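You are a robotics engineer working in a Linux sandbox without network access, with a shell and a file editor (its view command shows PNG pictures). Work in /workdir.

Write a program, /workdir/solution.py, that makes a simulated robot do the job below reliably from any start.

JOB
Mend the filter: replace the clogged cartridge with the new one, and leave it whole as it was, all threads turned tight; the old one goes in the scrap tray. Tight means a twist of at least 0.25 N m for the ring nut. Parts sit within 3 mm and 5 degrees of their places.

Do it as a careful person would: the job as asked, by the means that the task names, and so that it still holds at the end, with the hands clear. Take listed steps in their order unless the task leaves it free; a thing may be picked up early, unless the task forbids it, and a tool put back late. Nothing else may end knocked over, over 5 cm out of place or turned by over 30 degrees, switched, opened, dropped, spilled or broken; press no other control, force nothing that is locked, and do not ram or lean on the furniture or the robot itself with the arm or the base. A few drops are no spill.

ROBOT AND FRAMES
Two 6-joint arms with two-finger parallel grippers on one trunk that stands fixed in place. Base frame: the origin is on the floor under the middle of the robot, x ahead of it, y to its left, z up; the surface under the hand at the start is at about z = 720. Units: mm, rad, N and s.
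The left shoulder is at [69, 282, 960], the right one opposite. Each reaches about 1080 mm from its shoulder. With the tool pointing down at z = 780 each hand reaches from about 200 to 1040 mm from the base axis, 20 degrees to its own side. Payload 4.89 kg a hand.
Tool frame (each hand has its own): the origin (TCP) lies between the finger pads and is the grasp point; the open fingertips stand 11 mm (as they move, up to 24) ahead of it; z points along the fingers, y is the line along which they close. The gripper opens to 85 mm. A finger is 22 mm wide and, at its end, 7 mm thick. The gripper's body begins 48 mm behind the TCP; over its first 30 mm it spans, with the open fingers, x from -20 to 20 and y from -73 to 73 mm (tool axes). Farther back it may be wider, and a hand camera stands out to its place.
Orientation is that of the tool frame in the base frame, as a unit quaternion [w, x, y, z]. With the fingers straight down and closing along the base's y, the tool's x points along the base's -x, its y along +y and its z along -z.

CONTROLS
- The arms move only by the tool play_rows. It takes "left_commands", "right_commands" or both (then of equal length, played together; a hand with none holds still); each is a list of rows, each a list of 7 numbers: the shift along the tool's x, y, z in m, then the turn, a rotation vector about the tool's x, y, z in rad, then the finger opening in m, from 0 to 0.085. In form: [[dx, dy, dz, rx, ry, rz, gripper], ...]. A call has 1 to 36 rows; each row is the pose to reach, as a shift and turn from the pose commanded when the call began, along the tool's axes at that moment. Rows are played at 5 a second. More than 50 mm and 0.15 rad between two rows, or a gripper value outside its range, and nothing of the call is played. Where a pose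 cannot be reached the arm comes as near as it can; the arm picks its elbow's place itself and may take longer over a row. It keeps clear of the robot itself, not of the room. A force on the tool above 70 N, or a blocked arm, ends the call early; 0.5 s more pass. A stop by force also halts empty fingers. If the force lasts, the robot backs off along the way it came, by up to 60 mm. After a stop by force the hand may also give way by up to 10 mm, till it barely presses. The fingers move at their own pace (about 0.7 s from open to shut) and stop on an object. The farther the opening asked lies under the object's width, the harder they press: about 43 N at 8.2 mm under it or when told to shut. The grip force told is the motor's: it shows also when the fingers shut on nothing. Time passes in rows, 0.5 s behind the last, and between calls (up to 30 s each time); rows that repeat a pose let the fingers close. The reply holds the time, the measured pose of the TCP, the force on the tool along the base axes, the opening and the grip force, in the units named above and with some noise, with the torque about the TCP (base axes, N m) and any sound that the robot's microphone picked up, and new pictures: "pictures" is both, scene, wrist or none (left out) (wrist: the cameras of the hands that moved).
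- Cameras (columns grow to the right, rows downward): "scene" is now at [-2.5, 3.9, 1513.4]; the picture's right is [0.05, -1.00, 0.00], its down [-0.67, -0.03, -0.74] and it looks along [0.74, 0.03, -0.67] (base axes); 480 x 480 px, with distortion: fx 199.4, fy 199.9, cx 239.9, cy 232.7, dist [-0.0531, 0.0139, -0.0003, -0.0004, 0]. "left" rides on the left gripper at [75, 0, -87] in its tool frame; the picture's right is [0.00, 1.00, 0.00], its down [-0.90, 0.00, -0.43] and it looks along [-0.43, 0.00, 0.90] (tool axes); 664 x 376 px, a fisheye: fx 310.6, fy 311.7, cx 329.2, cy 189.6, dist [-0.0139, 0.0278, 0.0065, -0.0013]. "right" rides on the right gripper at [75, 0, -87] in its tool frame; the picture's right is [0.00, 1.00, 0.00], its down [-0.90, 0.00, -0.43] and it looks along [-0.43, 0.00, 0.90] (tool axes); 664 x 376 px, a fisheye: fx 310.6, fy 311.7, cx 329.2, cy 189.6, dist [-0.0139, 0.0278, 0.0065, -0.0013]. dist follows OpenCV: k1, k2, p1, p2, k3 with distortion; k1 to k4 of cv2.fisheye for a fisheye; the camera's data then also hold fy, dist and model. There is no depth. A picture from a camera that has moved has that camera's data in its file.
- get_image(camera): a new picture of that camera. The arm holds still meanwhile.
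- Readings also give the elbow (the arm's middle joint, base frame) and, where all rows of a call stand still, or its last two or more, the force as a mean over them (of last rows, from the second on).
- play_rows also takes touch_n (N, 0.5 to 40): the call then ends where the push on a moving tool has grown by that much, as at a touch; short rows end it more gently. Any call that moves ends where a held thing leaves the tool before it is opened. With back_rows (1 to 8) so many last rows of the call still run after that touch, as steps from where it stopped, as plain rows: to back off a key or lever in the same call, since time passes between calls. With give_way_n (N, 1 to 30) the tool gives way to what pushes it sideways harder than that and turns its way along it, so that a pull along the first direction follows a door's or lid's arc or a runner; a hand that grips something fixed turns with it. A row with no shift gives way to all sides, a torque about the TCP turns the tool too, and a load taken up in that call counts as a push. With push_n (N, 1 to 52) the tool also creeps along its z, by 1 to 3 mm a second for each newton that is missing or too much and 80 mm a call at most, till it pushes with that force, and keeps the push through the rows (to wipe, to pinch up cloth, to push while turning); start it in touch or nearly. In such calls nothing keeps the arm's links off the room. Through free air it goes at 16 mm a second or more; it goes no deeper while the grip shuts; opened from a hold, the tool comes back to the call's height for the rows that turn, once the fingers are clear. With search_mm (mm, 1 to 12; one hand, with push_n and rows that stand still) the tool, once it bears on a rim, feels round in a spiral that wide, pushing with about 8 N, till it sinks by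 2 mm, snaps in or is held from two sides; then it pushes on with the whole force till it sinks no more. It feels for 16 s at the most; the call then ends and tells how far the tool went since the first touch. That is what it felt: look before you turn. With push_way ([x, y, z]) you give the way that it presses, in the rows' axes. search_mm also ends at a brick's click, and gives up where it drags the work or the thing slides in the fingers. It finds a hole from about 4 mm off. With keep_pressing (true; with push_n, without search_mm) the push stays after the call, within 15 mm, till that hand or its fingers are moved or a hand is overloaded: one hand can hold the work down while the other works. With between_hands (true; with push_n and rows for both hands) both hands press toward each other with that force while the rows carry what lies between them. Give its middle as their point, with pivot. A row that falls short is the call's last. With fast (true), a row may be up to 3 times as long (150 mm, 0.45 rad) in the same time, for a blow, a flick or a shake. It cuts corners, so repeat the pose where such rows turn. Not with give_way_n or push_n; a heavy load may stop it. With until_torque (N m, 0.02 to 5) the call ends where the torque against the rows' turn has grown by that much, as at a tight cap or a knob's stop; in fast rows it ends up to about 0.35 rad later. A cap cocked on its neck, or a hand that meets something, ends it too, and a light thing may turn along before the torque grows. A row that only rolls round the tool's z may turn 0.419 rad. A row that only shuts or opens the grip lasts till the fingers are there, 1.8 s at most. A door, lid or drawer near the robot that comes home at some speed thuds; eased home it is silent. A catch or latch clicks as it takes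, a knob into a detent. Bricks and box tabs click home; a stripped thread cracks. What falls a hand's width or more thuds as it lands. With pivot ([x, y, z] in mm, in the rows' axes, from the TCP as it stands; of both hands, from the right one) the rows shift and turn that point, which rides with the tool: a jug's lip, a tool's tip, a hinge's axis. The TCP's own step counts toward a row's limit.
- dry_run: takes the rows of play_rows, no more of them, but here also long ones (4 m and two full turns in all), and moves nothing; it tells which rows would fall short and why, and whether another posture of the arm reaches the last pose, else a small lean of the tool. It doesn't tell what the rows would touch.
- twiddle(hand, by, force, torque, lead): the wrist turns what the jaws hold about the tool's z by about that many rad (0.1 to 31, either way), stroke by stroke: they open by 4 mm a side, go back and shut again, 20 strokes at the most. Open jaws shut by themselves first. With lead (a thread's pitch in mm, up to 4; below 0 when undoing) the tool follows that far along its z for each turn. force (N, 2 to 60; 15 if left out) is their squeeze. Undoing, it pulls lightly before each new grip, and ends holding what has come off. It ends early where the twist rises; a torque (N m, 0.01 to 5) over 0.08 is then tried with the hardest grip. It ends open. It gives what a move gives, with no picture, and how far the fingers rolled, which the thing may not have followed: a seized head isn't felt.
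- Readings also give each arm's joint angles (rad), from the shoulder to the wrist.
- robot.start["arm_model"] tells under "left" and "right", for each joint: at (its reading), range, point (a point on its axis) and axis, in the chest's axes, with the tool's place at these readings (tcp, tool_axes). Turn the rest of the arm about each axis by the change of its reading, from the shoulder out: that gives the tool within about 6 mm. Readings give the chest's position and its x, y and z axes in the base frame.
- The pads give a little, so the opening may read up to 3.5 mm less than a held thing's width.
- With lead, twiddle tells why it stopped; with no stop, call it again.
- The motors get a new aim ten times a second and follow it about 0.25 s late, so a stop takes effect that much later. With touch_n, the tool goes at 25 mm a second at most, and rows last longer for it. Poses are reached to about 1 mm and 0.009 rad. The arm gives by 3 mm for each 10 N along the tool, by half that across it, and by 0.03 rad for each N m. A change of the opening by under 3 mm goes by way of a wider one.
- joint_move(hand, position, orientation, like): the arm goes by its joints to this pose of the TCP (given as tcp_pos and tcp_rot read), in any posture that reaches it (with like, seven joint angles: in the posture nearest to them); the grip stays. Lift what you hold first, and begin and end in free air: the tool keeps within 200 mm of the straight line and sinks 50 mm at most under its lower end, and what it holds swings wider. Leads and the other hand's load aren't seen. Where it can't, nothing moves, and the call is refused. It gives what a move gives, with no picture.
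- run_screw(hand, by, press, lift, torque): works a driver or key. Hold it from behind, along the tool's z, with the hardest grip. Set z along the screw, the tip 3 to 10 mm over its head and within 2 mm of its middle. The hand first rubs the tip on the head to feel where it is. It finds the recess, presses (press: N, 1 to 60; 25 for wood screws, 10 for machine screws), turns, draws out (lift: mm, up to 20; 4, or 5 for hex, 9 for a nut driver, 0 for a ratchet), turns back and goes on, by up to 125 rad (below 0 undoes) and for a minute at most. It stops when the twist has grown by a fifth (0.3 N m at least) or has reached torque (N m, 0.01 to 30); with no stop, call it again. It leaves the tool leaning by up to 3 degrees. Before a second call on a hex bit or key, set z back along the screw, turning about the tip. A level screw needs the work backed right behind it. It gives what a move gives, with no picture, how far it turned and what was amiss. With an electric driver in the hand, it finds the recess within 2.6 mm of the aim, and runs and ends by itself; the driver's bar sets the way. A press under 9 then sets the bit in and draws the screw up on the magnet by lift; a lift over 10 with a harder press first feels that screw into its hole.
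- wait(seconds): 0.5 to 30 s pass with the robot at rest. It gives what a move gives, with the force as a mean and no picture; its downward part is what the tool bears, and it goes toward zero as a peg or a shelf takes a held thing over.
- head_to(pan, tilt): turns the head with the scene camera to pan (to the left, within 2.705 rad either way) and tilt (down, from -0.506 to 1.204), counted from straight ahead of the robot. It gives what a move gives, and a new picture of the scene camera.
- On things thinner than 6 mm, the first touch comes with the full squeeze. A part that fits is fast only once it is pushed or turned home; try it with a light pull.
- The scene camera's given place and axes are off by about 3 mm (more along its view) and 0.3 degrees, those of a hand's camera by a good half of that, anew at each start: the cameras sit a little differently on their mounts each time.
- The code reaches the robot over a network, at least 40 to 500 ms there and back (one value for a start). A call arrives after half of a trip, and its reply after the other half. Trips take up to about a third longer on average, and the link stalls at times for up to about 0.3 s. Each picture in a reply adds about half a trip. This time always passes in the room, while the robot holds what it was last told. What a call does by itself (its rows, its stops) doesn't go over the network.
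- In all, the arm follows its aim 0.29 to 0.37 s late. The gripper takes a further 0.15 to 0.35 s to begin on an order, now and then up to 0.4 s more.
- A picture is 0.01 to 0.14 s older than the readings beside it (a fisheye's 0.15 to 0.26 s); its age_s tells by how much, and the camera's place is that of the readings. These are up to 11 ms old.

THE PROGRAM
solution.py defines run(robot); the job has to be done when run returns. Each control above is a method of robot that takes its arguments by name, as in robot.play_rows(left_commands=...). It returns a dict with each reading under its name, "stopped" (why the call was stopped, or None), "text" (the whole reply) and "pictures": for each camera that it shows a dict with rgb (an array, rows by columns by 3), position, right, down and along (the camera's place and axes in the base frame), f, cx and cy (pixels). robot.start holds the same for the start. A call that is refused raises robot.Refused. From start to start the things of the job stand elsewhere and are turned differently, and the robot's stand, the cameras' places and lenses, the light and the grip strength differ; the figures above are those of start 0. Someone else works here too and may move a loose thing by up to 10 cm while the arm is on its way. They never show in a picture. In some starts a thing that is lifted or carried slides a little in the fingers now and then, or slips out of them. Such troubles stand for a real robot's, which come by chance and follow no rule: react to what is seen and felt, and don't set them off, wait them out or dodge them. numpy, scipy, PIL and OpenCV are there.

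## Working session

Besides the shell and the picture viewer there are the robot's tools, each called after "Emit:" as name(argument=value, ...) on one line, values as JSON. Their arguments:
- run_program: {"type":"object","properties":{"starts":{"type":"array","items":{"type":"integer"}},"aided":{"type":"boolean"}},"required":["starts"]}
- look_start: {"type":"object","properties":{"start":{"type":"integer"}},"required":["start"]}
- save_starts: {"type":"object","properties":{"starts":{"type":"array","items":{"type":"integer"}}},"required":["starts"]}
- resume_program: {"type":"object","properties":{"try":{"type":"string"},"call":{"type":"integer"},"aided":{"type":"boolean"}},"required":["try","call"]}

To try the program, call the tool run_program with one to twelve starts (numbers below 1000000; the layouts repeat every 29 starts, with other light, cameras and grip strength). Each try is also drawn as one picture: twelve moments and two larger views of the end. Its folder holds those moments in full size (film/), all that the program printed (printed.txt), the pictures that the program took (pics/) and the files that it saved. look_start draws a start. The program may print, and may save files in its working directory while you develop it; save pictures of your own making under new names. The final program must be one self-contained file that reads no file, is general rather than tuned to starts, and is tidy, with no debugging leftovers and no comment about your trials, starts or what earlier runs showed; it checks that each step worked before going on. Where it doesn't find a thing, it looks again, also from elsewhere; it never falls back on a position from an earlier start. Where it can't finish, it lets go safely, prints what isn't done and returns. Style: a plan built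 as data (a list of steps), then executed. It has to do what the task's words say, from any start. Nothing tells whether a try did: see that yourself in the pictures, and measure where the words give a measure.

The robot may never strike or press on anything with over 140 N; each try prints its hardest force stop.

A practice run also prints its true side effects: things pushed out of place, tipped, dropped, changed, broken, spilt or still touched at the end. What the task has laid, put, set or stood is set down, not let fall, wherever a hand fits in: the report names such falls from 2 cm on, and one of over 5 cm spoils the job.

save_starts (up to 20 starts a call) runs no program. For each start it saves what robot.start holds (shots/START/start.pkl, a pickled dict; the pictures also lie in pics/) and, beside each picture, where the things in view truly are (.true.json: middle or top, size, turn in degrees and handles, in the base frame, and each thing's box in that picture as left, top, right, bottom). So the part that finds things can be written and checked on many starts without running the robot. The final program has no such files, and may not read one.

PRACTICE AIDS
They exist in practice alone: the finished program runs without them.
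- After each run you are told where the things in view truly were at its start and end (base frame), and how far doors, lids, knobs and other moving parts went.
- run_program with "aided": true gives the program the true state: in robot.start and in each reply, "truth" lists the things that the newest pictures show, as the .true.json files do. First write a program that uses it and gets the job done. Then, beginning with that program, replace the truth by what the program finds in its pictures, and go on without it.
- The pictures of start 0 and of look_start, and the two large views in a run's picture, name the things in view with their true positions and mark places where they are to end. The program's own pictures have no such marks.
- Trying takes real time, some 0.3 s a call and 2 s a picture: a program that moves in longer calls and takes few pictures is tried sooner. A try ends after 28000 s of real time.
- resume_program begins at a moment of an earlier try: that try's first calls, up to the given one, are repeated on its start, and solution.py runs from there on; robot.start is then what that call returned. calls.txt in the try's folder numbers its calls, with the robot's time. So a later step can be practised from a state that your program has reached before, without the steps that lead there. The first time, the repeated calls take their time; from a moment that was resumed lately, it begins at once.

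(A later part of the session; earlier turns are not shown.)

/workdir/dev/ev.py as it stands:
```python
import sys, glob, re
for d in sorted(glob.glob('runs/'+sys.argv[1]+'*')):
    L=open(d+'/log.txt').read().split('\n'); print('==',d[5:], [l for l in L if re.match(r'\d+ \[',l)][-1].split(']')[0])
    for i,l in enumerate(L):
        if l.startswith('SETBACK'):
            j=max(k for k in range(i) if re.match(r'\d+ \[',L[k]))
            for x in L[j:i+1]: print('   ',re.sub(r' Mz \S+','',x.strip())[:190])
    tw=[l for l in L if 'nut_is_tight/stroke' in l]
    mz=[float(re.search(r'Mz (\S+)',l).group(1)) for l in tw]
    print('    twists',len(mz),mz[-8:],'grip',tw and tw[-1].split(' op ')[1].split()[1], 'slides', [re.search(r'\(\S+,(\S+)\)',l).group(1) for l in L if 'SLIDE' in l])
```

```bash
cd /workdir; cat dev/sol.py; cat dev/mk.sh; cat dev/hooks.py
```

```text
"""Mend the filter: open it, swap the clogged cartridge for the new one, and close it tight.

Things are found by fitting cylinders to pictures of the hand cameras; the filter's axis and
the seat of each part are then felt. Lengths are in mm, angles in rad, places in the base frame.
"""
from itertools import product
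from typing import Callable, NamedTuple

import cv2
import numpy as np
from scipy.spatial.transform import Rotation

# Heights of the work
TABLE = 720.0
TRAY_FLOOR = TABLE + 4
SOCKET = TABLE + 46  # foot of a cartridge that is home
SEAT = TABLE + 50  # foot of the dome on the filter
NUT_DOWN = TABLE + 49.5  # middle of the nut, screwed down
LOW_PASS, HIGH_PASS = TABLE + 105, TABLE + 158  # a load's foot clears the bench, or the filter too

# The ring nut: the dome bars a grip from above, so the hand turns it aslant, stroke by stroke
THREAD = 19.0  # turn from the thread's start to the seat
LEAD = 2.5 / (2 * np.pi)
NUT_SLANT = np.radians(52)
STROKE_LOW, STROKE_HIGH = 0.35, 1.45
NUT_OPEN, NUT_FIRM, NUT_HARD = 70, 49, 44
TIGHT = 0.55  # N m, a good twice what is asked

# The hands
FINGERTIP = 24.0  # ahead of the TCP, fingers shut
TRAVEL_Z = TABLE + 175
SURVEY_Z = TABLE + 240
REST = (430, 430, TABLE + 280)  # y counts toward the hand's own side, as in VIEWPOINTS
VIEWPOINTS = [(610, 160), (470, 300), (620, 380), (470, 60), (620, -60), (470, -200), (350, 300), (350, 0)]
BENCH_LOW, BENCH_HIGH = np.array([280, -540]), np.array([740, 540])
DOWNWARD = (0.0, 0.0, 0.0)
TRIES = 5

UP = np.array([0.0, 0.0, 1.0])
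TOOL_DOWN = np.diag([-1.0, 1.0, -1.0])


class Setback(Exception):
    """A step did not work out this time."""


def check(holds, trouble):
    if not holds:
        raise Setback(trouble)


# ---------------------------------------------------------------- geometry


def at(xy, z):
    xy = np.asarray(xy, float)[..., :2]
    return np.concatenate([xy, np.full_like(xy[..., :1], z)], axis=-1)


def unit(v):
    return v / (np.linalg.norm(v, axis=-1, keepdims=True) + 1e-9)


def apart(a, b):
    """Distance as seen from above."""
    return np.linalg.norm(np.asarray(a)[..., :2] - np.asarray(b)[..., :2], axis=-1)


def grid(middle, half, step):
    return np.stack(np.meshgrid(*(np.arange(m - h, m + h + 1, step) for m, h in zip(middle, half))), axis=-1)


def on_bench(places):
    return np.all((places[..., :2] > BENCH_LOW) & (places[..., :2] < BENCH_HIGH), axis=-1)


def tool_axes(angles):
    """Axes of a downward tool that is given a heading, a forward slant and a sideways lean."""
    heading, slant, lean = angles
    return Rotation.from_euler("ZYX", [heading, -slant, lean]).as_matrix() @ TOOL_DOWN


def axis_of(pose):
    """A pose is x, y, z of a cylinder's middle, then the heading and the rise of its axis."""
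    heading, rise = pose[..., 3], pose[..., 4]
    return np.stack([np.cos(rise) * np.cos(heading), np.cos(rise) * np.sin(heading), np.sin(rise)], axis=-1)


def stands(pose):
    return pose[4] > 0


# ---------------------------------------------------------------- seeing
# A colour is (warmth, redness, lightness): logarithms, counted from those of the table.


def ramp(value, zero, one):
    return np.clip((value - zero) / (one - zero), 0.0, 1.0)


def is_blue(c):
    return ramp(c[..., 0], -0.5, -1.0)


def is_grey(c):
    return ramp(c[..., 0], -0.03, -0.06) * ramp(c[..., 0], -0.21, -0.17) * ramp(c[..., 2], -1.2, -0.9)


def is_brown(c):
    return ramp(c[..., 0], 0.05, 0.15) * ramp(c[..., 1], 0.6, 0.4) * ramp(c[..., 2], -0.4, -0.7)


def is_red(c):
    return c[..., 1] > 0.45


def is_table(c):
    return (np.abs(c[..., 0]) < 0.07) & (np.abs(c[..., 2]) < 0.7)


def any_edge(inner, outer):
    return np.tanh(np.linalg.norm((inner - outer) / [0.1, 0.3, 0.35], axis=-1))


def blue_edge(inner, outer):
    return 1.5 * (is_blue(inner) - is_blue(outer))


class Part(NamedTuple):
    name: str
    radius: float  # of the cylinder by which the part is known
    length: float
    skin: Callable  # how well a colour suits that cylinder
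    edge: Callable  # how well two colours suit the sides of its outline
    rests: list  # (z, heading, rise) in which it may be found
    width: float  # where it is gripped
    height: float
    middle: float  # of the cylinder, above the foot of the part as it is carried


SPIGOT, BODY = 12.0, 57.0
STANDING = [(z + SPIGOT + BODY / 2, 0, np.pi / 2) for z in (TABLE, TABLE + 8, TABLE + 16)]
IN_SOCKET = [(z + SPIGOT + BODY / 2, 0, np.pi / 2) for z in (SOCKET, SOCKET + 8)]
LYING = [(z + 14, k * np.pi / 12, 0) for z in (TABLE, TABLE + 9) for k in range(12)]
NUT_RESTS = [(z, 0, np.pi / 2) for z in (TABLE + 9.5, NUT_DOWN, NUT_DOWN + 8, NUT_DOWN + 16)]
DOME = Part("dome with its ring nut", 27.3, 16.0, is_blue, blue_edge, NUT_RESTS, 40.5, 84.0, 1.5)
NEW = Part("new cartridge", 14.0, BODY, is_grey, any_edge, STANDING + IN_SOCKET + LYING, 28.0, SPIGOT + BODY, SPIGOT + BODY / 2)
OLD = NEW._replace(name="clogged cartridge", skin=is_brown)
LIKELY, SURE = 0.45, 0.55


def rim(angles, end):
    return [([np.cos(a), np.sin(a), end], [-np.sin(a), np.cos(a), 0]) for a in angles]


# Points on a unit cylinder whose end +z and side -y face the camera
OUTLINE, TANGENTS = np.array(
    rim(np.linspace(0, 2 * np.pi, 16, endpoint=False), 1)
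    + rim(np.linspace(1.1 * np.pi, 1.9 * np.pi, 7), -1)
    + [([side, 0, h], [0, 0, side]) for side in (-1, 1) for h in np.linspace(-0.85, 0.85, 6)]
).transpose(1, 0, 2)
SKIN = np.array([[np.sin(a), -np.cos(a), h] for a in (-0.7, 0, 0.7) for h in (-0.6, -0.2, 0.2, 0.6)])


class View:
    """A picture of a hand's fisheye camera."""

    def __init__(self, picture, correction):
        self.eye = np.array(picture["position"]) + correction
        self.axes = np.array([picture[k] for k in ("right", "down", "along")])
        self.focal = np.array([picture["f"], picture["fy"]])
        self.middle = np.array([picture["cx"], picture["cy"]])
        self.bend = [*picture["dist"][::-1], 1.0]
        r, g, b = cv2.split(np.log(cv2.GaussianBlur(picture["rgb"].astype(np.float32), (0, 0), 0.8) + 8))
        self.rows, self.columns = r.shape
        colours = cv2.merge([r - b, r - g, (r + g + b) / 3])
        upper = colours[: self.rows // 2, self.columns // 6 : -self.columns // 6].reshape(-1, 3)
        counts, bins = np.histogram(upper[:, 0], np.arange(-0.5, 1.0, 0.02))
        commonest = bins[np.convolve(counts, np.ones(3), "same").argmax()] + 0.01
        self.colours = colours - np.median(upper[np.abs(upper[:, 0] - commonest) < 0.05], axis=0)

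    def project(self, points):
        q = (points - self.eye) @ self.axes.T
        off = np.hypot(q[..., 0], q[..., 1]) + 1e-9
        angle = np.arctan2(off, q[..., 2])
        return q[..., :2] * (angle * np.polyval(self.bend, angle**2) / off)[..., None] * self.focal + self.middle

    def shows(self, points):
        """Whether points lie well inside the picture and clear of the fingers."""
        column, row = np.moveaxis(self.project(points), -1, 0)
        return (np.abs(column / self.columns - 0.5) < 0.42) & (row > 5) & (row < 0.62 * self.rows)

    def sample(self, points):
        """Colours at a two-dimensional array of points."""
        pixels = self.project(points).astype(np.float32)
        return cv2.remap(self.colours, pixels, None, cv2.INTER_LINEAR, borderValue=(0, 0, -3))

    def likeness(self, part, poses, reach):
        """How well the part in each pose explains the picture, its outline judged within reach."""
        middles, axes = poses[:, :3], axis_of(poses)
        sight = middles - self.eye
        axes = np.where((axes * sight).sum(axis=1, keepdims=True) > 0, -axes, axes)
        side = unit(np.cross(sight, axes))
        frames = np.stack([side * part.radius, np.cross(axes, side) * part.radius, axes * part.length / 2], axis=1)
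        scores = part.skin(self.sample(middles[:, None] + SKIN @ frames)).mean(axis=1)
        keep = scores > 0.4
        if keep.any():
            points = middles[keep, None] + OUTLINE @ frames[keep]
            outward = reach * unit(np.cross(points - self.eye, TANGENTS @ frames[keep]))
            scores[keep] *= part.edge(self.sample(points - outward), self.sample(points + outward)).mean(axis=1)
        return scores * keep


def best_of(part, poses, views, reach):
    scores = np.mean([view.likeness(part, poses, reach) for view in views], axis=0)
    return scores.max(), poses[scores.argmax()]


def refine(part, pose, views):
    """Climb to the best pose nearby; a lying cartridge's axis is made to point away from its red O-ring."""
    shifts = product((-1, 0, 1), (-1, 0, 1), (-1, 0, 1), (0,) if stands(pose) else (-0.04, 0, 0.04), (0,))
    shifts = np.array(list(shifts))
    for size, reach in ((3, 2.5), (2, 2), (2, 2), (1, 1.5), (1, 1.2), (0.5, 1.2), (0.5, 1.2), (0.25, 1.2)):
        score, pose = best_of(part, pose + size * shifts, views, reach)
    if part is NEW and not stands(pose):
        along = np.outer((-1, 1), BODY / 2 + np.arange(2, SPIGOT))[..., None]
        spigots = pose[:3] + 7 * UP + along * axis_of(pose)
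        behind, ahead = np.max([view.sample(spigots)[..., 1].max(axis=1) for view in views], axis=0)
        pose[3] = (pose[3] + np.pi * (ahead > behind) + np.pi) % (2 * np.pi) - np.pi
        score *= 0.5 + 0.5 * ramp(abs(ahead - behind), 0.03, 0.08)
    return score, pose


def fit(part, views, middle, half, socket):
    """The part's likeliest pose, in a stretch of the bench or in the filter's socket, with its score."""
    bench = grid(middle, half, 4).reshape(-1, 2)
    bench = bench[on_bench(bench)]
    guesses = []
    for rest in part.rests:
        places = grid(socket, (4, 4), 4).reshape(-1, 2) if rest in IN_SOCKET else bench
        poses = np.hstack([places, np.tile(rest, (len(places), 1))])
        poses = poses[np.all([view.shows(poses[:, :3]) for view in views], axis=0)]
        if len(poses):
            guesses.append(best_of(part, poses, views, 3))
    guesses.sort(key=lambda guess: -guess[0])
    return max((refine(part, pose, views) for _, pose in guesses[:6]), key=lambda f: f[0], default=(0, None))


def floor_plan(view, z, test):
    """Places under the camera, 4 mm apart, and a mask of those whose colour passes the test."""
    places = grid(view.eye[:2] + (60, 0), (170, 280), 4)
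    points = at(places, z)
    return places, (test(view.sample(points)) & view.shows(points)).astype(np.uint8)


def room_in(mask):
    return 4 * cv2.distanceTransform(np.pad(mask, 1), cv2.DIST_L2, 5)[1:-1, 1:-1]


def tray_in(view):
    """Middle of the red patch that is wide enough to be the tray, or None."""
    places, red = floor_plan(view, TABLE + 15, is_red)
    for contour in cv2.findContours(red, cv2.RETR_EXTERNAL, cv2.CHAIN_APPROX_SIMPLE)[0]:
        patch = cv2.fillConvexPoly(np.zeros_like(red), cv2.convexHull(contour), 1)
        if room_in(patch).max() > 36 and red[patch > 0].mean() > 0.5:
            return places[patch > 0].mean(axis=0)
    return None


# ---------------------------------------------------------------- moving


class Load(NamedTuple):
    part: Part
    foot: np.ndarray  # lower end of its axis, in the tool's frame
    axis: np.ndarray


class Arm:
    def __init__(self, robot, side):
        self.robot, self.side = robot, side
        self.own_side = 1 if side == "left" else -1
        self.camera_error = np.zeros(3)  # in the tool's frame
        self.load = None
        self.read(robot.start, 0.0)
        self.grip = min(self.opening, 85.0)

    def read(self, reply, near_heading):
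        self.position, self.force, self.moment, quaternion, self.opening = (
            np.array(reply[f"{self.side}_{name}"]) for name in ("tcp_pos", "force", "moment", "tcp_rot", "opening")
        )
        self.axes = Rotation.from_quat(np.roll(quaternion, -1)).as_matrix()
        heading, pitch, lean = Rotation.from_matrix(self.axes @ TOOL_DOWN).as_euler("ZYX")
        heading += 2 * np.pi * np.round((near_heading - heading) / (2 * np.pi))
        self.angles = np.array([heading, -pitch, lean])

    def commanded(self):
        """Where the arm is aiming: the measured place, less what it gives under a force."""
        if np.linalg.norm(self.force) < 2.5:
            return self.position
        return self.position - self.axes @ ([0.15, 0.15, 0.3] * (self.axes.T @ self.force))

    def move(self, *stops, grip=None, step=40.0, turn=0.13, hold=1, look=False, **guard):
        """Set the grip, then pass through (place, angles) stops. Tells whether a guard ended the move."""
        poses = [np.r_[self.commanded(), self.angles]]
        origin, axes = poses[0][:3], self.axes
        for place, angles in stops:
            start, change = poses[-1], np.r_[place, angles] - poses[-1]
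            count = int(max(np.linalg.norm(change[:3]) / step, np.linalg.norm(change[3:]) / turn)) + 1
            poses += [start + change * (k + 1) / count for k in range(count)]
        poses += [poses[-1]] * (hold + look)
        if grip is None or grip == self.grip:
            del poses[0]
        else:
            self.grip = grip
        stopped = None
        while poses and not stopped:
            batch, poses = poses[:22], poses[22:]
            rows = [
                [*(pose[:3] - origin) @ axes / 1000, *Rotation.from_matrix(axes.T @ tool_axes(pose[3:])).as_rotvec(), self.grip / 1000]
                for pose in batch
            ]
            extra = {"pictures": "wrist"} if look and not poses else {}
            self.reply = self.robot.play_rows(**{f"{self.side}_commands": np.array(rows).tolist()}, **guard, **extra)
            self.read(self.reply, (batch[0][3] + batch[-1][3]) / 2)
            origin, axes, stopped = batch[-1][:3], tool_axes(batch[-1][3:]), self.reply["stopped"]
        if self.load and ("left the tool" in (stopped or "") or self.opening < self.load.part.width - 4):
            name, self.load = self.load.part.name, None
            raise Setback(f"the {name} slipped from the fingers")
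        if not guard:
            check(not stopped, f"the {self.side} hand was stopped: {stopped}")
            check(np.linalg.norm(self.position - origin) < 12, f"the {self.side} hand fell short")
        return bool(stopped)

    def shift(self, rise, **options):
        return self.move((self.commanded() + rise * UP, self.angles), **options)

    def travel(self, place, angles, level=TRAVEL_Z, **options):
        """Go up to the level, across, and down to the place."""
        up = (at(self.position, max(self.position[2], level)), self.angles)
        across = (at(place, max(place[2], level)), angles)
        self.move(up, up, across, across, (place, angles), **options)

    def settle(self, place, angles):
        for _ in range(3):
            if apart(self.position, place) > 0.9:
                self.move((place, angles))

    def view(self):
        return View(self.reply["pictures"][self.side], self.axes @ self.camera_error)

    def look_from(self, xy, z):
        self.travel(at(xy, z), DOWNWARD, look=True, grip=None if self.load else 85)
< truncated lines 355-502 >
...:
        """Bring the load over xy, its lowest point at the height of the floor."""
        level = max(arm.placing(xy, self.headroom, a)[2] for a in (angles, arm.angles))
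        self.last_seen[arm.load.part.name] = xy
        arm.travel(arm.placing(xy, floor, angles), angles, level)

    def put_down(self, arm, xy, floor, angles):
        self.carry(arm, xy, floor + 34, angles)
        check(arm.shift(-75, touch_n=3), f"the {arm.load.part.name} found no rest")
        arm.release()

    def put_aside(self, arm, spot):
        """Set the load on the table: upright if it is held so, else lying with its cap away from the robot."""
        x, _, z = arm.load.axis
        if abs(x) < 0.3:
            angles = DOWNWARD
        else:
            angles = (0.0 if x < 0 else -np.pi, max(-np.arcsin(-z), -np.pi / 4), 0.0)
        self.put_down(arm, spot, TABLE, angles)

    def insert(self, arm, floor, angles, force):
        """Push the upright load onto the filter, let go, and feel by its top whether it is home."""
        part, place = arm.load.part, arm.placing(self.axis, floor, angles)
        self.carry(arm, self.axis, self.headroom, angles)
        for height in (55, 17):
            arm.settle(at(place, arm.position[2]), angles)
            if arm.position[2] > place[2] + height:
                arm.move((place + height * UP, angles), touch_n=4)
        arm.settle(at(place, arm.position[2]), angles)
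        arm.move(hold=2, push_n=force, search_mm=5, push_way=(-UP @ arm.axes).tolist())
        check(arm.position[2] < place[2] + 9, f"the {part.name} did not go in")
        arm.release()
        home = floor + part.height + FINGERTIP
        arm.travel(at(self.axis, home + 16), DOWNWARD, grip=3)
        arm.settle(at(self.axis, home + 16), DOWNWARD)
        arm.move((at(self.axis, home - 6), DOWNWARD), touch_n=3)
        arm.move(push_n=force, hold=6)
        proud = arm.position[2] - home
        arm.shift(30, touch_n=20)
        check(abs(proud) < 2.5, f"the {part.name} is not home")

    def let_go(self):
        """After a setback: set down what is held, open the fingers and lift the hands clear."""
        for arm in (self.left, self.right):
            if arm.load:
                arm.shift(max(0, arm.placing(self.axis, self.headroom, arm.angles)[2] - arm.position[2]), step=20)
                self.put_aside(arm, self.free_spot(arm))
            elif arm.position[2] < TRAVEL_Z - 5:
                arm.move((at(arm.position, TRAVEL_Z), arm.angles), grip=min(max(arm.grip, arm.opening + 15), 85), step=20)

    # Turning the nut

    def at_nut(self, heading, turned):
        angles = (heading, NUT_SLANT, 0.0)
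        height = NUT_DOWN + 3.5 + LEAD * (THREAD - np.clip(turned, 0, THREAD))
        return at(self.axis, height) - 10 * tool_axes(angles)[:, 2], angles

    def reach_nut(self):
        arm = self.use(self.right)
        place, angles = self.at_nut(STROKE_HIGH, self.turned)
        arm.travel(at(place, TRAVEL_Z), angles, grip=NUT_OPEN + 8)
        arm.settle(at(place, TRAVEL_Z), angles)
        arm.move((place + 30 * UP, angles), step=20)
        check(not arm.move((place, angles), touch_n=8), "the fingers met something beside the nut")

    def leave_nut(self):
        self.right.move((at(self.right.position, TRAVEL_Z), self.right.angles), grip=NUT_OPEN, step=20)

    def stroke(self, end, grip, turn=0.12, **guard):
        """Swing the hand round the filter's axis; with the fingers shut, the nut goes along and is followed."""
        arm, start = self.right, self.right.angles[0]
        follows = grip < NUT_OPEN
        headings = np.linspace(start, end, int(abs(end - start) / turn) + 2)[1:]
        stopped = arm.move(*(self.at_nut(h, self.turned + follows * (start - h)) for h in headings), grip=grip, **guard)
        if follows:
            check(abs(arm.opening - 2 * DOME.radius) < 4, "the fingers missed the nut")
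            self.turned += start - arm.angles[0]
        return stopped

    def feel_axis(self):
        """Each grip centres the hand on the nut; two of them fix its axis, and by that the cameras' errors."""
        arm, ways, offsets = self.right, [], []
        for heading in (STROKE_HIGH, STROKE_LOW):
            self.stroke(heading, NUT_OPEN)
            arm.move(grip=NUT_FIRM)
            check(abs(arm.opening - 2 * DOME.radius) < 4, "the fingers missed the nut")
            ways.append(arm.axes[:2, 1])
            offsets.append(arm.axes[:2, 1] @ arm.position[:2])
        self.axis = np.linalg.solve(ways, offsets)
        for hand, seen in self.sightings.items():
            hand.camera_error = TOOL_DOWN @ np.clip(at(self.axis, NUT_DOWN) - seen, -6, 6)

    def nut_is_free(self):
        arm, z = self.right, self.right.position[2]
        arm.shift(4.5)
        free = arm.position[2] - z > 2.5 and arm.force[2] > -3
        if not free:
            arm.shift(-4.5)
        return free

    def nut_is_tight(self):
        """Turn on in small steps with the hardest grip until the nut bears the twist or the pads slip."""
        arm, twists = self.right, [0.0] * 5
        self.stroke(STROKE_HIGH - 0.2, NUT_OPEN)
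        arm.move(grip=NUT_HARD)
        borne = 0.0
        while borne < TIGHT and arm.angles[0] > STROKE_HIGH - 0.75:
            self.stroke(arm.angles[0] - 0.022, NUT_HARD)
            twists.append(arm.moment[2] + np.cross((arm.position - at(self.axis, 0)) / 1000, arm.force)[2])
            borne = max(borne, np.mean(twists[-5:]))
        return borne > 0.75 * TIGHT

    # The steps

    def find_filter(self):
        for arm in (self.right, self.left):
            self.sightings[arm] = self.find(self.use(arm), DOME)[:3]
        check(apart(*self.sightings.values()) < 12, "the two cameras disagree about the filter")
        self.axis = np.mean(list(self.sightings.values()), axis=0)[:2]
        self.last_seen[OLD.name] = self.axis

    def make_room(self):
        arm = self.use(self.left)
        if self.in_sweep(self.find(arm, NEW)):
            spot = self.free_spot(arm)
            pose = self.find(arm, NEW)
            if stands(pose):
                self.take_standing(arm, pose)
            else:
                self.take_lying(arm, NEW, pose)
            self.put_aside(arm, spot)
            check(not self.in_sweep(self.find(arm, NEW)), "the new cartridge is still in the way")

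    def undo_nut(self):
        self.reach_nut()
        self.feel_axis()
        while self.turned > 0.5 or not self.nut_is_free():
            check(self.turned > -2 * THREAD, "the nut does not come off its thread")
            self.stroke(STROKE_LOW, NUT_OPEN)
            self.stroke(STROKE_HIGH, NUT_HARD)
        self.turned = 0.0
        self.leave_nut()

    def remove_dome(self):
        arm = self.use(self.right)
        if apart(self.last_seen[DOME.name], self.axis) < 10:
            spot = self.free_spot(arm)
            self.take_dome()
            self.put_aside(arm, spot)
        check(apart(self.find(arm, DOME), self.axis) > 100, "the dome is not clear of the filter")
        self.headroom = LOW_PASS

    def scrap_old_cartridge(self):
        arm = self.use(self.right)
        pose = self.find(arm, OLD)
        if apart(pose, self.tray) > 62:
            if stands(pose):
                self.take(arm, OLD, pose, (0, NUT_SLANT, 0), 47, 14, 24)
            else:
                self.take_lying(arm, OLD, pose)
            self.find_tray()
            self.put_down(arm, self.tray, TRAY_FLOOR, (0, -0.5 if stands(pose) else 0, 0))
            pose = self.find(arm, OLD)
        self.find_tray()
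        check(apart(pose, self.tray) <= 62, "the clogged cartridge is not in the tray")

    def fit_new_cartridge(self):
        arm = self.use(self.left)
        pose = self.find(arm, NEW)
        if not stands(pose):
            spot = self.free_spot(arm)
            self.take_lying(arm, NEW, self.find(arm, NEW))
            self.put_aside(arm, spot)
            pose = self.find(arm, NEW)
        if stands(pose):
            self.take_standing(arm, pose)
            self.insert(arm, SOCKET, DOWNWARD, 22)
        else:
            check(abs(pose[3]) < 0.5, "the new cartridge rolled askew")
            self.take(arm, NEW, pose, (pose[3], -np.pi / 4, 0), 45, 18, 20)
            self.insert(arm, SOCKET, (0, np.pi / 4, 0), 22)

    def refit_dome(self):
        self.headroom = HIGH_PASS
        self.use(self.right)
        self.take_dome()
        self.insert(self.right, SEAT, DOWNWARD, 12)

    def tighten_nut(self):
        self.reach_nut()
        while True:
            check(self.turned < 2 * THREAD, "the nut turns without getting tight")
            self.stroke(STROKE_HIGH, NUT_OPEN)
            turn = 0.12 if self.turned < THREAD - 2.5 else 0.06
            resisted = self.stroke(STROKE_LOW, NUT_FIRM, turn, until_torque=TIGHT / 2)
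            if (resisted or self.turned > THREAD + 1) and self.nut_is_tight():
                break
        self.leave_nut()
        if self.turned < THREAD - 3:
            self.undo_nut()
            self.refit_dome()
            raise Setback("the nut bound before it was down")

    def clear_hands(self):
        self.left.rest()
        self.right.rest()


PLAN = [
    ("find the filter", Job.find_filter),
    ("find the new cartridge and see that it is out of the way", Job.make_room),
    ("find the scrap tray", Job.find_tray),
    ("undo the ring nut", Job.undo_nut),
    ("stand the dome and the nut aside", Job.remove_dome),
    ("lay the clogged cartridge in the scrap tray", Job.scrap_old_cartridge),
    ("push the new cartridge home", Job.fit_new_cartridge),
    ("put the dome and the nut back", Job.refit_dome),
    ("turn the ring nut tight", Job.tighten_nut),
    ("take the hands clear", Job.clear_hands),
]


def attempt(robot, job, name, action):
    """Carry out an action, letting go and beginning it anew after a setback. Tells whether it worked."""
    for count in range(TRIES):
        try:
            if count:
                job.let_go()
            action(job)
            return True
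        except (Setback, robot.Refused) as trouble:
            print(f"{name}: {trouble}")
    return False


def run(robot):
    job = Job(robot)
    for index, (name, action) in enumerate(PLAN):
        if not attempt(robot, job, name, action):
            if attempt(robot, job, "let go", Job.let_go):
                attempt(robot, job, *PLAN[-1])
            print("Not done:", "; ".join(name for name, _ in PLAN[index:]))
            return
    print("The filter is mended.")
cd /workdir; cat dev/sol.py dev/hooks.py $@ > solution.py; python3 -c "import ast;ast.parse(open('solution.py').read())"


# ---- dev hooks
import pickle, traceback
_run, _fit, _best_of, _attempt, _Arm_init = run, fit, best_of, attempt, Arm.__init__
_LOG = []; _DATA = []; _T = {}; _ARMS = {}; _NOW = [0]
_NAMES = ('ring nut', 'filter dome', 'clogged cartridge', 'new cartridge', 'scrap tray', 'cartridge rack')
def _log(*a): _LOG.append(' '.join(str(x) for x in a))
def _r(v, n=1): return '(' + ','.join(f'{x:.{n}f}' for x in np.atleast_1d(v)) + ')'
def _init(self, robot, side): _Arm_init(self, robot, side); _ARMS[side] = self
Arm.__init__ = _init
def fit(part, views, *a):
    s, p = _fit(part, views, *a)
    t = _T.get({DOME.name: 'ring nut'}.get(part.name, part.name)); e = ''
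    if t and p is not None:
        c = np.array(t['centre'], float) + (6 * axis_of(p) if part is not DOME else 0)
        e = 'err ' + _r(p[:3] - c)
    _log('    FIT', part.name, len(views), f'{s:.2f}', _r(p, 2) if p is not None else None, e)
    return s, p
def best_of(part, poses, views, reach):
    s, p = _best_of(part, poses, views, reach)
    if len(poses) == 9 and traceback.extract_stack()[-2].name == 'take': _log('    HOVER', part.name, f'{s:.2f}', _r(p[:2] - poses[4, :2]))
    if traceback.extract_stack()[-2].name == 'load_sank':
        t = _T.get({DOME.name: 'ring nut'}.get(part.name, part.name)); e = ''
        if t: e = 'err ' + _r(p[:3] - np.array(t['centre'], float) - (6 * axis_of(p) if part is not DOME else 0))
        _log('    SLIDE', part.name, f'{s:.2f}', _r(p[:3] - poses[8, :3]), e)
    return s, p
def attempt(robot, job, name, action):
    _log('STEP', name, 'errs', _r(job.left.camera_error), _r(job.right.camera_error), 'turned %.2f' % job.turned)
    def act(j):
        try: action(j)
        except Exception as e: _log('SETBACK', repr(e)); raise
    return _attempt(robot, job, name, act)
class _Proxy:
    def __init__(s, robot): s._r = robot; s.n = 0; s.cmd = {}
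    def __getattr__(s, k): return getattr(s._r, k)
    def play_rows(s, **kw):
        side = 'left' if 'left_commands' in kw else 'right'
        arm = _ARMS[side]
        asked = kw.get('pictures')
        if s.aided and (arm.load or traceback.extract_stack()[-4].name == 'nut_is_tight') and not asked: kw['pictures'] = 'wrist'
        r = s._r.play_rows(**kw); s.n += 1
        fr = [f.name for f in traceback.extract_stack()[:-1] if f.name not in ('move', 'shift', 'travel')][-2:]
        p = np.array(r[side + '_tcp_pos']); R = Rotation.from_quat(np.roll(r[side + '_tcp_rot'], -1)).as_matrix()
        a = Rotation.from_matrix(R @ TOOL_DOWN).as_euler('ZYX')
        row = np.array(kw[side + '_commands'][-1]); cp, cR = s.cmd.get(side, (arm.position, arm.axes))
        cp, cR = cp + cR @ row[:3] * 1000, cR @ Rotation.from_rotvec(row[3:6]).as_matrix()
        dev = p - cp
        s.cmd[side] = (p, R) if r['stopped'] or 'push_n' in kw else (cp, cR)
        extra = [x[:110] for x in r['text'].split('head pan, tilt')[-1].split('\n')[1:] if x.strip() and 'pics/' not in x and 'stops so far' not in x]
        _log(f"{s.n} [{r['time']:.0f}] {side[0]} {'/'.join(fr)}", _r(p), _r(a, 2), 'F' + _r(r[side + '_force']), 'Mz', r[side + '_moment'][2], 'op', r[side + '_opening'], r[side + '_grip_force'], extra or '')
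        for t in r.get('truth') or []:
            if 'centre' in t and t['name'] in _NAMES:
                old = _T.get(t['name']); _T[t['name']] = t; c = np.array(t['centre'])
                near = np.linalg.norm(c - p) < 90
                if near and (arm.load or (fr[0] == 'nut_is_tight' and t['name'] == 'ring nut')): _log('      ', t['name'], t['centre'], t['yaw'], t['tilt'], 'in tool', _r(R.T @ (c - p)))
                elif old and np.linalg.norm(c - old['centre']) > 3: _log('       CHANGED', t['name'], old['centre'], t['centre'], t['yaw'], t['tilt'])
        if asked: _DATA.append(dict(tag='/'.join(fr), cam=side, n=s.n, pic=r['pictures'].get(side), truth=r.get('truth'), err=R @ arm.camera_error, load=arm.load and (arm.load.part.name, arm.load.foot, arm.load.axis), p=p, R=R))
        return r
def run(robot):
    P = _Proxy(robot); P.aided = 'truth' in robot.start
    for t in robot.start.get('truth') or []:
        if 'centre' in t: _T[t['name']] = t
    try: _run(P)
    finally:
        open('log.txt', 'w').write('\n'.join(_LOG) + '\n')
        pickle.dump(_DATA, open('data.pkl', 'wb'))
```

```bash
cd /workdir; python3 dev/ev.py 019; ls runs | tail -30
```

```text
== 019_start118 185 [533
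    twists 9 [0.01, 0.38, 0.06, 0.66, 0.33, 0.93, 0.76, 1.02] grip 34.7 slides ['-8.0', '-1.0', '1.0', '1.0']
== 019_start120 187 [579
    twists 8 [-0.02, 0.33, 0.2, 0.54, 0.58, 0.55, 0.8, 0.64] grip 43.2 slides ['3.0', '-2.0', '1.0', '2.0']
== 019_start121 190 [551
    twists 18 [0.23, 0.39, 0.23, 0.38, 0.68, 0.48, 0.93, 0.85] grip 37.1 slides ['1.0', '-1.0', '1.0', '1.0']
== 019_start122 188 [601
    twists 10 [0.08, 0.52, 0.53, 0.6, 0.68, 0.31, 0.38, 1.07] grip 32.5 slides ['-3.0', '2.0', '0.0', '-5.0']
== 019_start123 190 [552
    twists 7 [0.0, 0.35, 0.34, 0.43, 0.54, 0.75, 0.77] grip 25.4 slides ['-2.0', '-2.0', '2.0', '1.0']
== 019_start124 203 [622
    75 [242] r take/release (630.3,-14.7,894.2) (0.00,0.00,0.00) F(0.3,0.2,0.0) op 62.6 0.1
    SETBACK Setback('the dome with its ring nut slid in the fingers')
    85 [266] r take/release (632.0,-14.5,895.4) (0.00,-0.01,-0.00) F(-0.2,0.6,-0.3) op 62.9 0.1
    SETBACK Setback('the dome with its ring nut slid in the fingers')
    twists 6 [-0.01, 0.38, 0.66, 0.77, 0.7, 0.66] grip 22.0 slides ['-13.0', '-13.0', '-9.0', '-2.0', '1.0', '5.0']
== 019_start126 183 [542
    twists 7 [-0.02, 0.39, 0.39, 0.49, 0.65, 0.62, 0.76] grip 34.7 slides ['1.0', '-1.0', '2.0', '3.0']
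== 019_start127 183 [601
    98 [323] l insert/carry (596.6,106.5,878.0) (0.00,-0.00,-0.00) F(-0.5,1.5,0.1) op 18.6 0.0 ['stopped in row 7 (left hand): the held thing left the tool; the commanded pose is now the measure
    CHANGED new cartridge [581.0, 138.0, 778.0] [630.0, 150.0, 734.0] -77.0 90
    SETBACK Setback('the new cartridge slipped from the fingers')
    142 [450] r insert/carry (581.1,-4.7,940.7) (-0.00,-0.00,-0.00) F(-1.4,-1.1,2.0) op 30.2 0.1 ['heard: thud', 'stopped in row 11 (right hand): the held thing left the tool; the commanded pose
    CHANGED filter dome [471.0, -98.0, 786.0] [490.0, -55.0, 748.0] 49.0 108
    CHANGED ring nut [471.0, -99.0, 743.0] [489.0, -56.0, 749.0] 3.0 107
    SETBACK Setback('the dome with its ring nut slipped from the fingers')
    152 [486] r find/look_from (350.7,-0.3,960.3) (-0.00,0.00,0.00) F(-0.1,-0.2,0.0) op 85.2 0.1
    FIT dome with its ring nut 1 0.00 (273.75,-250.25,719.25,0.00,1.57) err (-215.2,-194.2,-29.8)
    SETBACK Setback('the dome with its ring nut is nowhere to be seen')
    162 [523] r find/look_from (349.8,0.4,959.7) (0.00,-0.00,0.00) F(0.7,-0.2,0.2) op 85.2 0.0
    FIT dome with its ring nut 1 0.00 (273.75,-250.25,719.25,0.00,1.57) err (-215.2,-194.2,-29.8)
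    SETBACK Setback('the dome with its ring nut is nowhere to be seen')
    172 [560] r find/look_from (351.3,0.4,959.2) (-0.00,-0.01,-0.00) F(0.6,-0.3,0.1) op 85.2 0.1
    FIT dome with its ring nut 1 0.00 (273.75,-250.25,719.25,0.00,1.57) err (-215.2,-194.2,-29.8)
    SETBACK Setback('the dome with its ring nut is nowhere to be seen')
    182 [596] r find/look_from (349.3,-1.2,960.0) (-0.00,0.00,-0.00) F(-0.3,0.6,-0.3) op 85.2 0.0
    FIT dome with its ring nut 1 0.00 (273.75,-250.25,719.25,0.00,1.57) err (-215.2,-194.2,-29.8)
    SETBACK Setback('the dome with its ring nut is nowhere to be seen')
    twists 0 [] grip [] slides ['-2.0', '-2.0', '2.0', '3.0']
== 019_start128 183 [562
    twists 8 [0.03, 0.41, 0.01, 0.5, 0.53, 0.56, 0.23, 0.98] grip 32.5 slides ['4.0', '-6.0', '-2.0', '4.0']
== 019_start129 178 [546
    twists 9 [0.3, 0.33, 0.44, 0.5, 0.45, 0.48, 0.59, 0.8] grip 44.9 slides ['2.0', '-2.0', '1.0', '3.0']
== 019_start130 188 [594
    twists 6 [-0.01, 0.43, 0.51, 0.72, 0.81, 0.83] grip 39.4 slides ['1.0', '-4.0', '-1.0', '1.0']
== 019_start131 196 [560
    120 [340] r insert/carry (482.6,-92.0,940.5) (-0.00,-0.00,0.00) F(0.0,0.0,-0.2) op 30.5 0.0 ['stopped in row 7 (right hand): the held thing left the tool; the commanded pose is now the measu
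    CHANGED filter dome [473.0, -101.0, 784.0] [471.0, -66.0, 762.0] -87.0 0
    CHANGED ring nut [473.0, -101.0, 741.0] [471.0, -66.0, 729.0] -34.0 0
    SETBACK Setback('the dome with its ring nut slipped from the fingers')
    twists 10 [0.26, 0.18, 0.26, 0.4, 0.42, 0.62, 0.74, 0.68] grip 31.0 slides ['3.0', '-3.0', '-1.0', '3.0', '3.0']
013_start82
013_start84
013_start85
013_start96
014_start0
014_start9
015_start0
015_start1
016_start1
017_start0
017_start17
017_start19
017_start20
017_start21
017_start22
017_start3
017_start9
018_start17
019_start118
019_start120
019_start121
019_start122
019_start123
019_start124
019_start126
019_start127
019_start128
019_start129
019_start130
019_start131
```

```bash
cd /workdir; sed -n 350,505p dev/sol.py
```

```text
        return View(self.reply["pictures"][self.side], self.axes @ self.camera_error)

    def look_from(self, xy, z):
        self.travel(at(xy, z), DOWNWARD, look=True, grip=None if self.load else 85)
        return self.view()

    def viewpoints(self, *first):
        return [*first, *(np.array([x, y * self.own_side]) for x, y in VIEWPOINTS)]

    def rest(self):
        place = np.array(REST) * (1, self.own_side, 1)
        if np.linalg.norm(self.position - place) > 20:
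            self.travel(place, DOWNWARD)

    def placing(self, xy, floor, angles):
        """Place of the TCP that has the load's middle over xy and its lowest point on the floor."""
        axes = tool_axes(angles)
        tilt = (axes @ self.load.axis)[:2]
        foot = at(xy[:2] - tilt * self.load.part.height / 2, floor + np.linalg.norm(tilt) * self.load.part.width / 2)
        return foot - axes @ self.load.foot

    def load_sank(self):
        """Whether the latest picture shows an upright load well below where it was gripped."""
        middle = self.position + self.axes @ self.load.foot + self.load.part.middle * UP
        poses = np.array([[*middle - depth * UP, 0, np.pi / 2] for depth in range(-8, 40)])
        score, pose = best_of(self.load.part, poses, [self.view()], 1.5)
        return score > LIKELY and middle[2] - pose[2] > 12

    def release(self):
        width, self.load = self.load.part.width, None
        self.move(grip=width + 22)
        self.move((at(self.position, TRAVEL_Z), self.angles))


# ---------------------------------------------------------------- the job


class Job:
    def __init__(self, robot):
        self.left, self.right = Arm(robot, "left"), Arm(robot, "right")
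        self.last_seen = {}  # part's name -> place
        self.sightings = {}  # arm -> where its camera first saw the nut
        self.axis = None
        self.tray = None
        self.turned = THREAD  # how far the nut is on its thread
        self.headroom = HIGH_PASS  # what is carried passes above this

    # Finding

    def use(self, arm):
        (self.left if arm is self.right else self.right).rest()
        return arm

    def inspect(self, arm, part, near):
        """The part's pose from two close views around a place, or None."""
        for _ in range(3):
            x = min(near[0] - 15, BENCH_HIGH[0] - 55)
            views = [arm.look_from((x, near[1] + side), TRAVEL_Z) for side in (-40, 40)]
            score, pose = fit(part, views, near[:2], (110, 110), self.axis)
            if score < LIKELY:
                return None
            if apart(pose, near) < 25:
                return pose if score > SURE else None
            near = pose
        return None

    def find(self, arm, part):
        pose = self.inspect(arm, part, self.last_seen[part.name]) if part.name in self.last_seen else None
        for place in arm.viewpoints():
            if pose is None:
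                score, guess = fit(part, [arm.look_from(place, SURVEY_Z)], place - (20, 0), (150, 240), self.axis)
                pose = self.inspect(arm, part, guess) if score > LIKELY else None
        check(pose is not None, f"the {part.name} is nowhere to be seen")
        self.last_seen[part.name] = pose[:2]
        return pose

    def find_tray(self):
        arm = self.use(self.right)
        for place in arm.viewpoints(*([] if self.tray is None else [self.tray])):
            for _ in range(3):
                seen = tray_in(arm.look_from(place + (15, 0), SURVEY_Z - 30))
                if seen is None:
                    break
                if apart(seen, place) < 20:
                    self.tray = seen
                    return
                place = seen
        raise Setback("the scrap tray is nowhere to be seen")

    def free_spot(self, arm):
        """A bare patch of the table, beside the filter on the arm's own side if there is one."""
        wish = self.axis + (-160, 135 * arm.own_side)
        for place in arm.viewpoints(wish):
            places, bare = floor_plan(arm.look_from(place, SURVEY_Z), TABLE, is_table)
            spots = places[(room_in(bare) > 56) & (apart(places, self.axis) > 170) & (places[..., 0] > BENCH_LOW[0] + 80)]
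            spots = spots[~self.in_sweep(spots)] if arm is self.left else spots
            if len(spots):
                return spots[apart(spots, wish).argmin()]
        raise Setback("there is no bare place on the table")

    def in_sweep(self, places):
        """Whether the hand that turns the nut would brush a cartridge there."""
        headings = np.linspace(STROKE_LOW, STROKE_HIGH, 8)
        offset = places[..., :2] - self.axis
        behind = -offset @ [np.cos(headings), np.sin(headings)]
        beside = np.abs(offset @ [-np.sin(headings), np.cos(headings)])
        return np.any((behind > -30) & (behind < 220) & (beside < 62 + 0.6 * np.clip(behind, 0, 50)), axis=-1)

    # Taking and putting

    def take(self, arm, part, pose, angles, along, ahead, gap):
        """Grip the part so far along from its foot, its axis so far ahead of the TCP, and lift it."""
        axis = axis_of(pose)
        if part is DOME:
            foot = at(pose, SEAT if apart(pose, self.axis) < 10 else TABLE)
        else:
            foot = pose[:3] - part.middle * axis
        if not stands(pose) and pose[2] < TABLE + part.radius + 4:
            foot[2] = TABLE + part.radius
        place = foot + along * axis - ahead * tool_axes(angles)[:, 2]
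        arm.travel(place + 55 * UP, angles, grip=part.width + gap, look=True)
        nearby = pose + np.array(list(product((-3, 0, 3), (-3, 0, 3), (0,), (0,), (0,))))
        check(best_of(part, nearby, [arm.view()], 3)[0] > 0.3, f"the {part.name} is no longer where it was")
        arm.settle(place + 55 * UP, angles)
        arm.move((place, angles), touch_n=6)
        check(arm.position[2] < place[2] + 6, f"the fingers met something beside the {part.name}")
        arm.move(grip=part.width - 10)
        check(abs(arm.opening - part.width) < 3.5, f"the fingers missed the {part.name}")
        between_pads = np.array([1, 0, 1])
        arm.load = Load(part, (foot - arm.position) @ arm.axes * between_pads, axis @ arm.axes * between_pads)
        arm.shift(24, step=6, look=True)
        if stands(pose) and arm.load_sank():
            arm.move((place, angles), touch_n=3)
            arm.release()
            raise Setback(f"the {part.name} slid in the fingers")

    def take_dome(self):
        self.take(self.right, DOME, self.find(self.right, DOME), DOWNWARD, 60, 0, 30)

    def take_standing(self, arm, pose):
        """From above; next to the dome, with the gripper's flat side toward it."""
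        toward = self.axis - pose[:2]
        crowded = self.headroom == HIGH_PASS and apart(pose, self.axis) < 105
        self.take(arm, NEW, pose, (np.arctan2(toward[1], toward[0]) if crowded else 0.0, 0, 0), 52, 0, 24)

    def take_lying(self, arm, part, pose):
        """From above, by the nearer half, leaning away from whatever stands at the back of the bench."""
        heading = (pose[3] + np.pi / 2) % np.pi - np.pi / 2
        lean = -0.25 * np.sin(heading)
        self.take(arm, part, pose, (heading, 0, lean), 40 - 9 * np.tanh(5 * np.cos(pose[3])), 16, 15)

    def carry(self, arm, xy, floor, angles):
        """Bring the load over xy, its lowest point at the height of the floor."""
        level = max(arm.placing(xy, self.headroom, a)[2] for a in (angles, arm.angles))
        self.last_seen[arm.load.part.name] = xy
        arm.travel(arm.placing(xy, floor, angles), angles, level)
```

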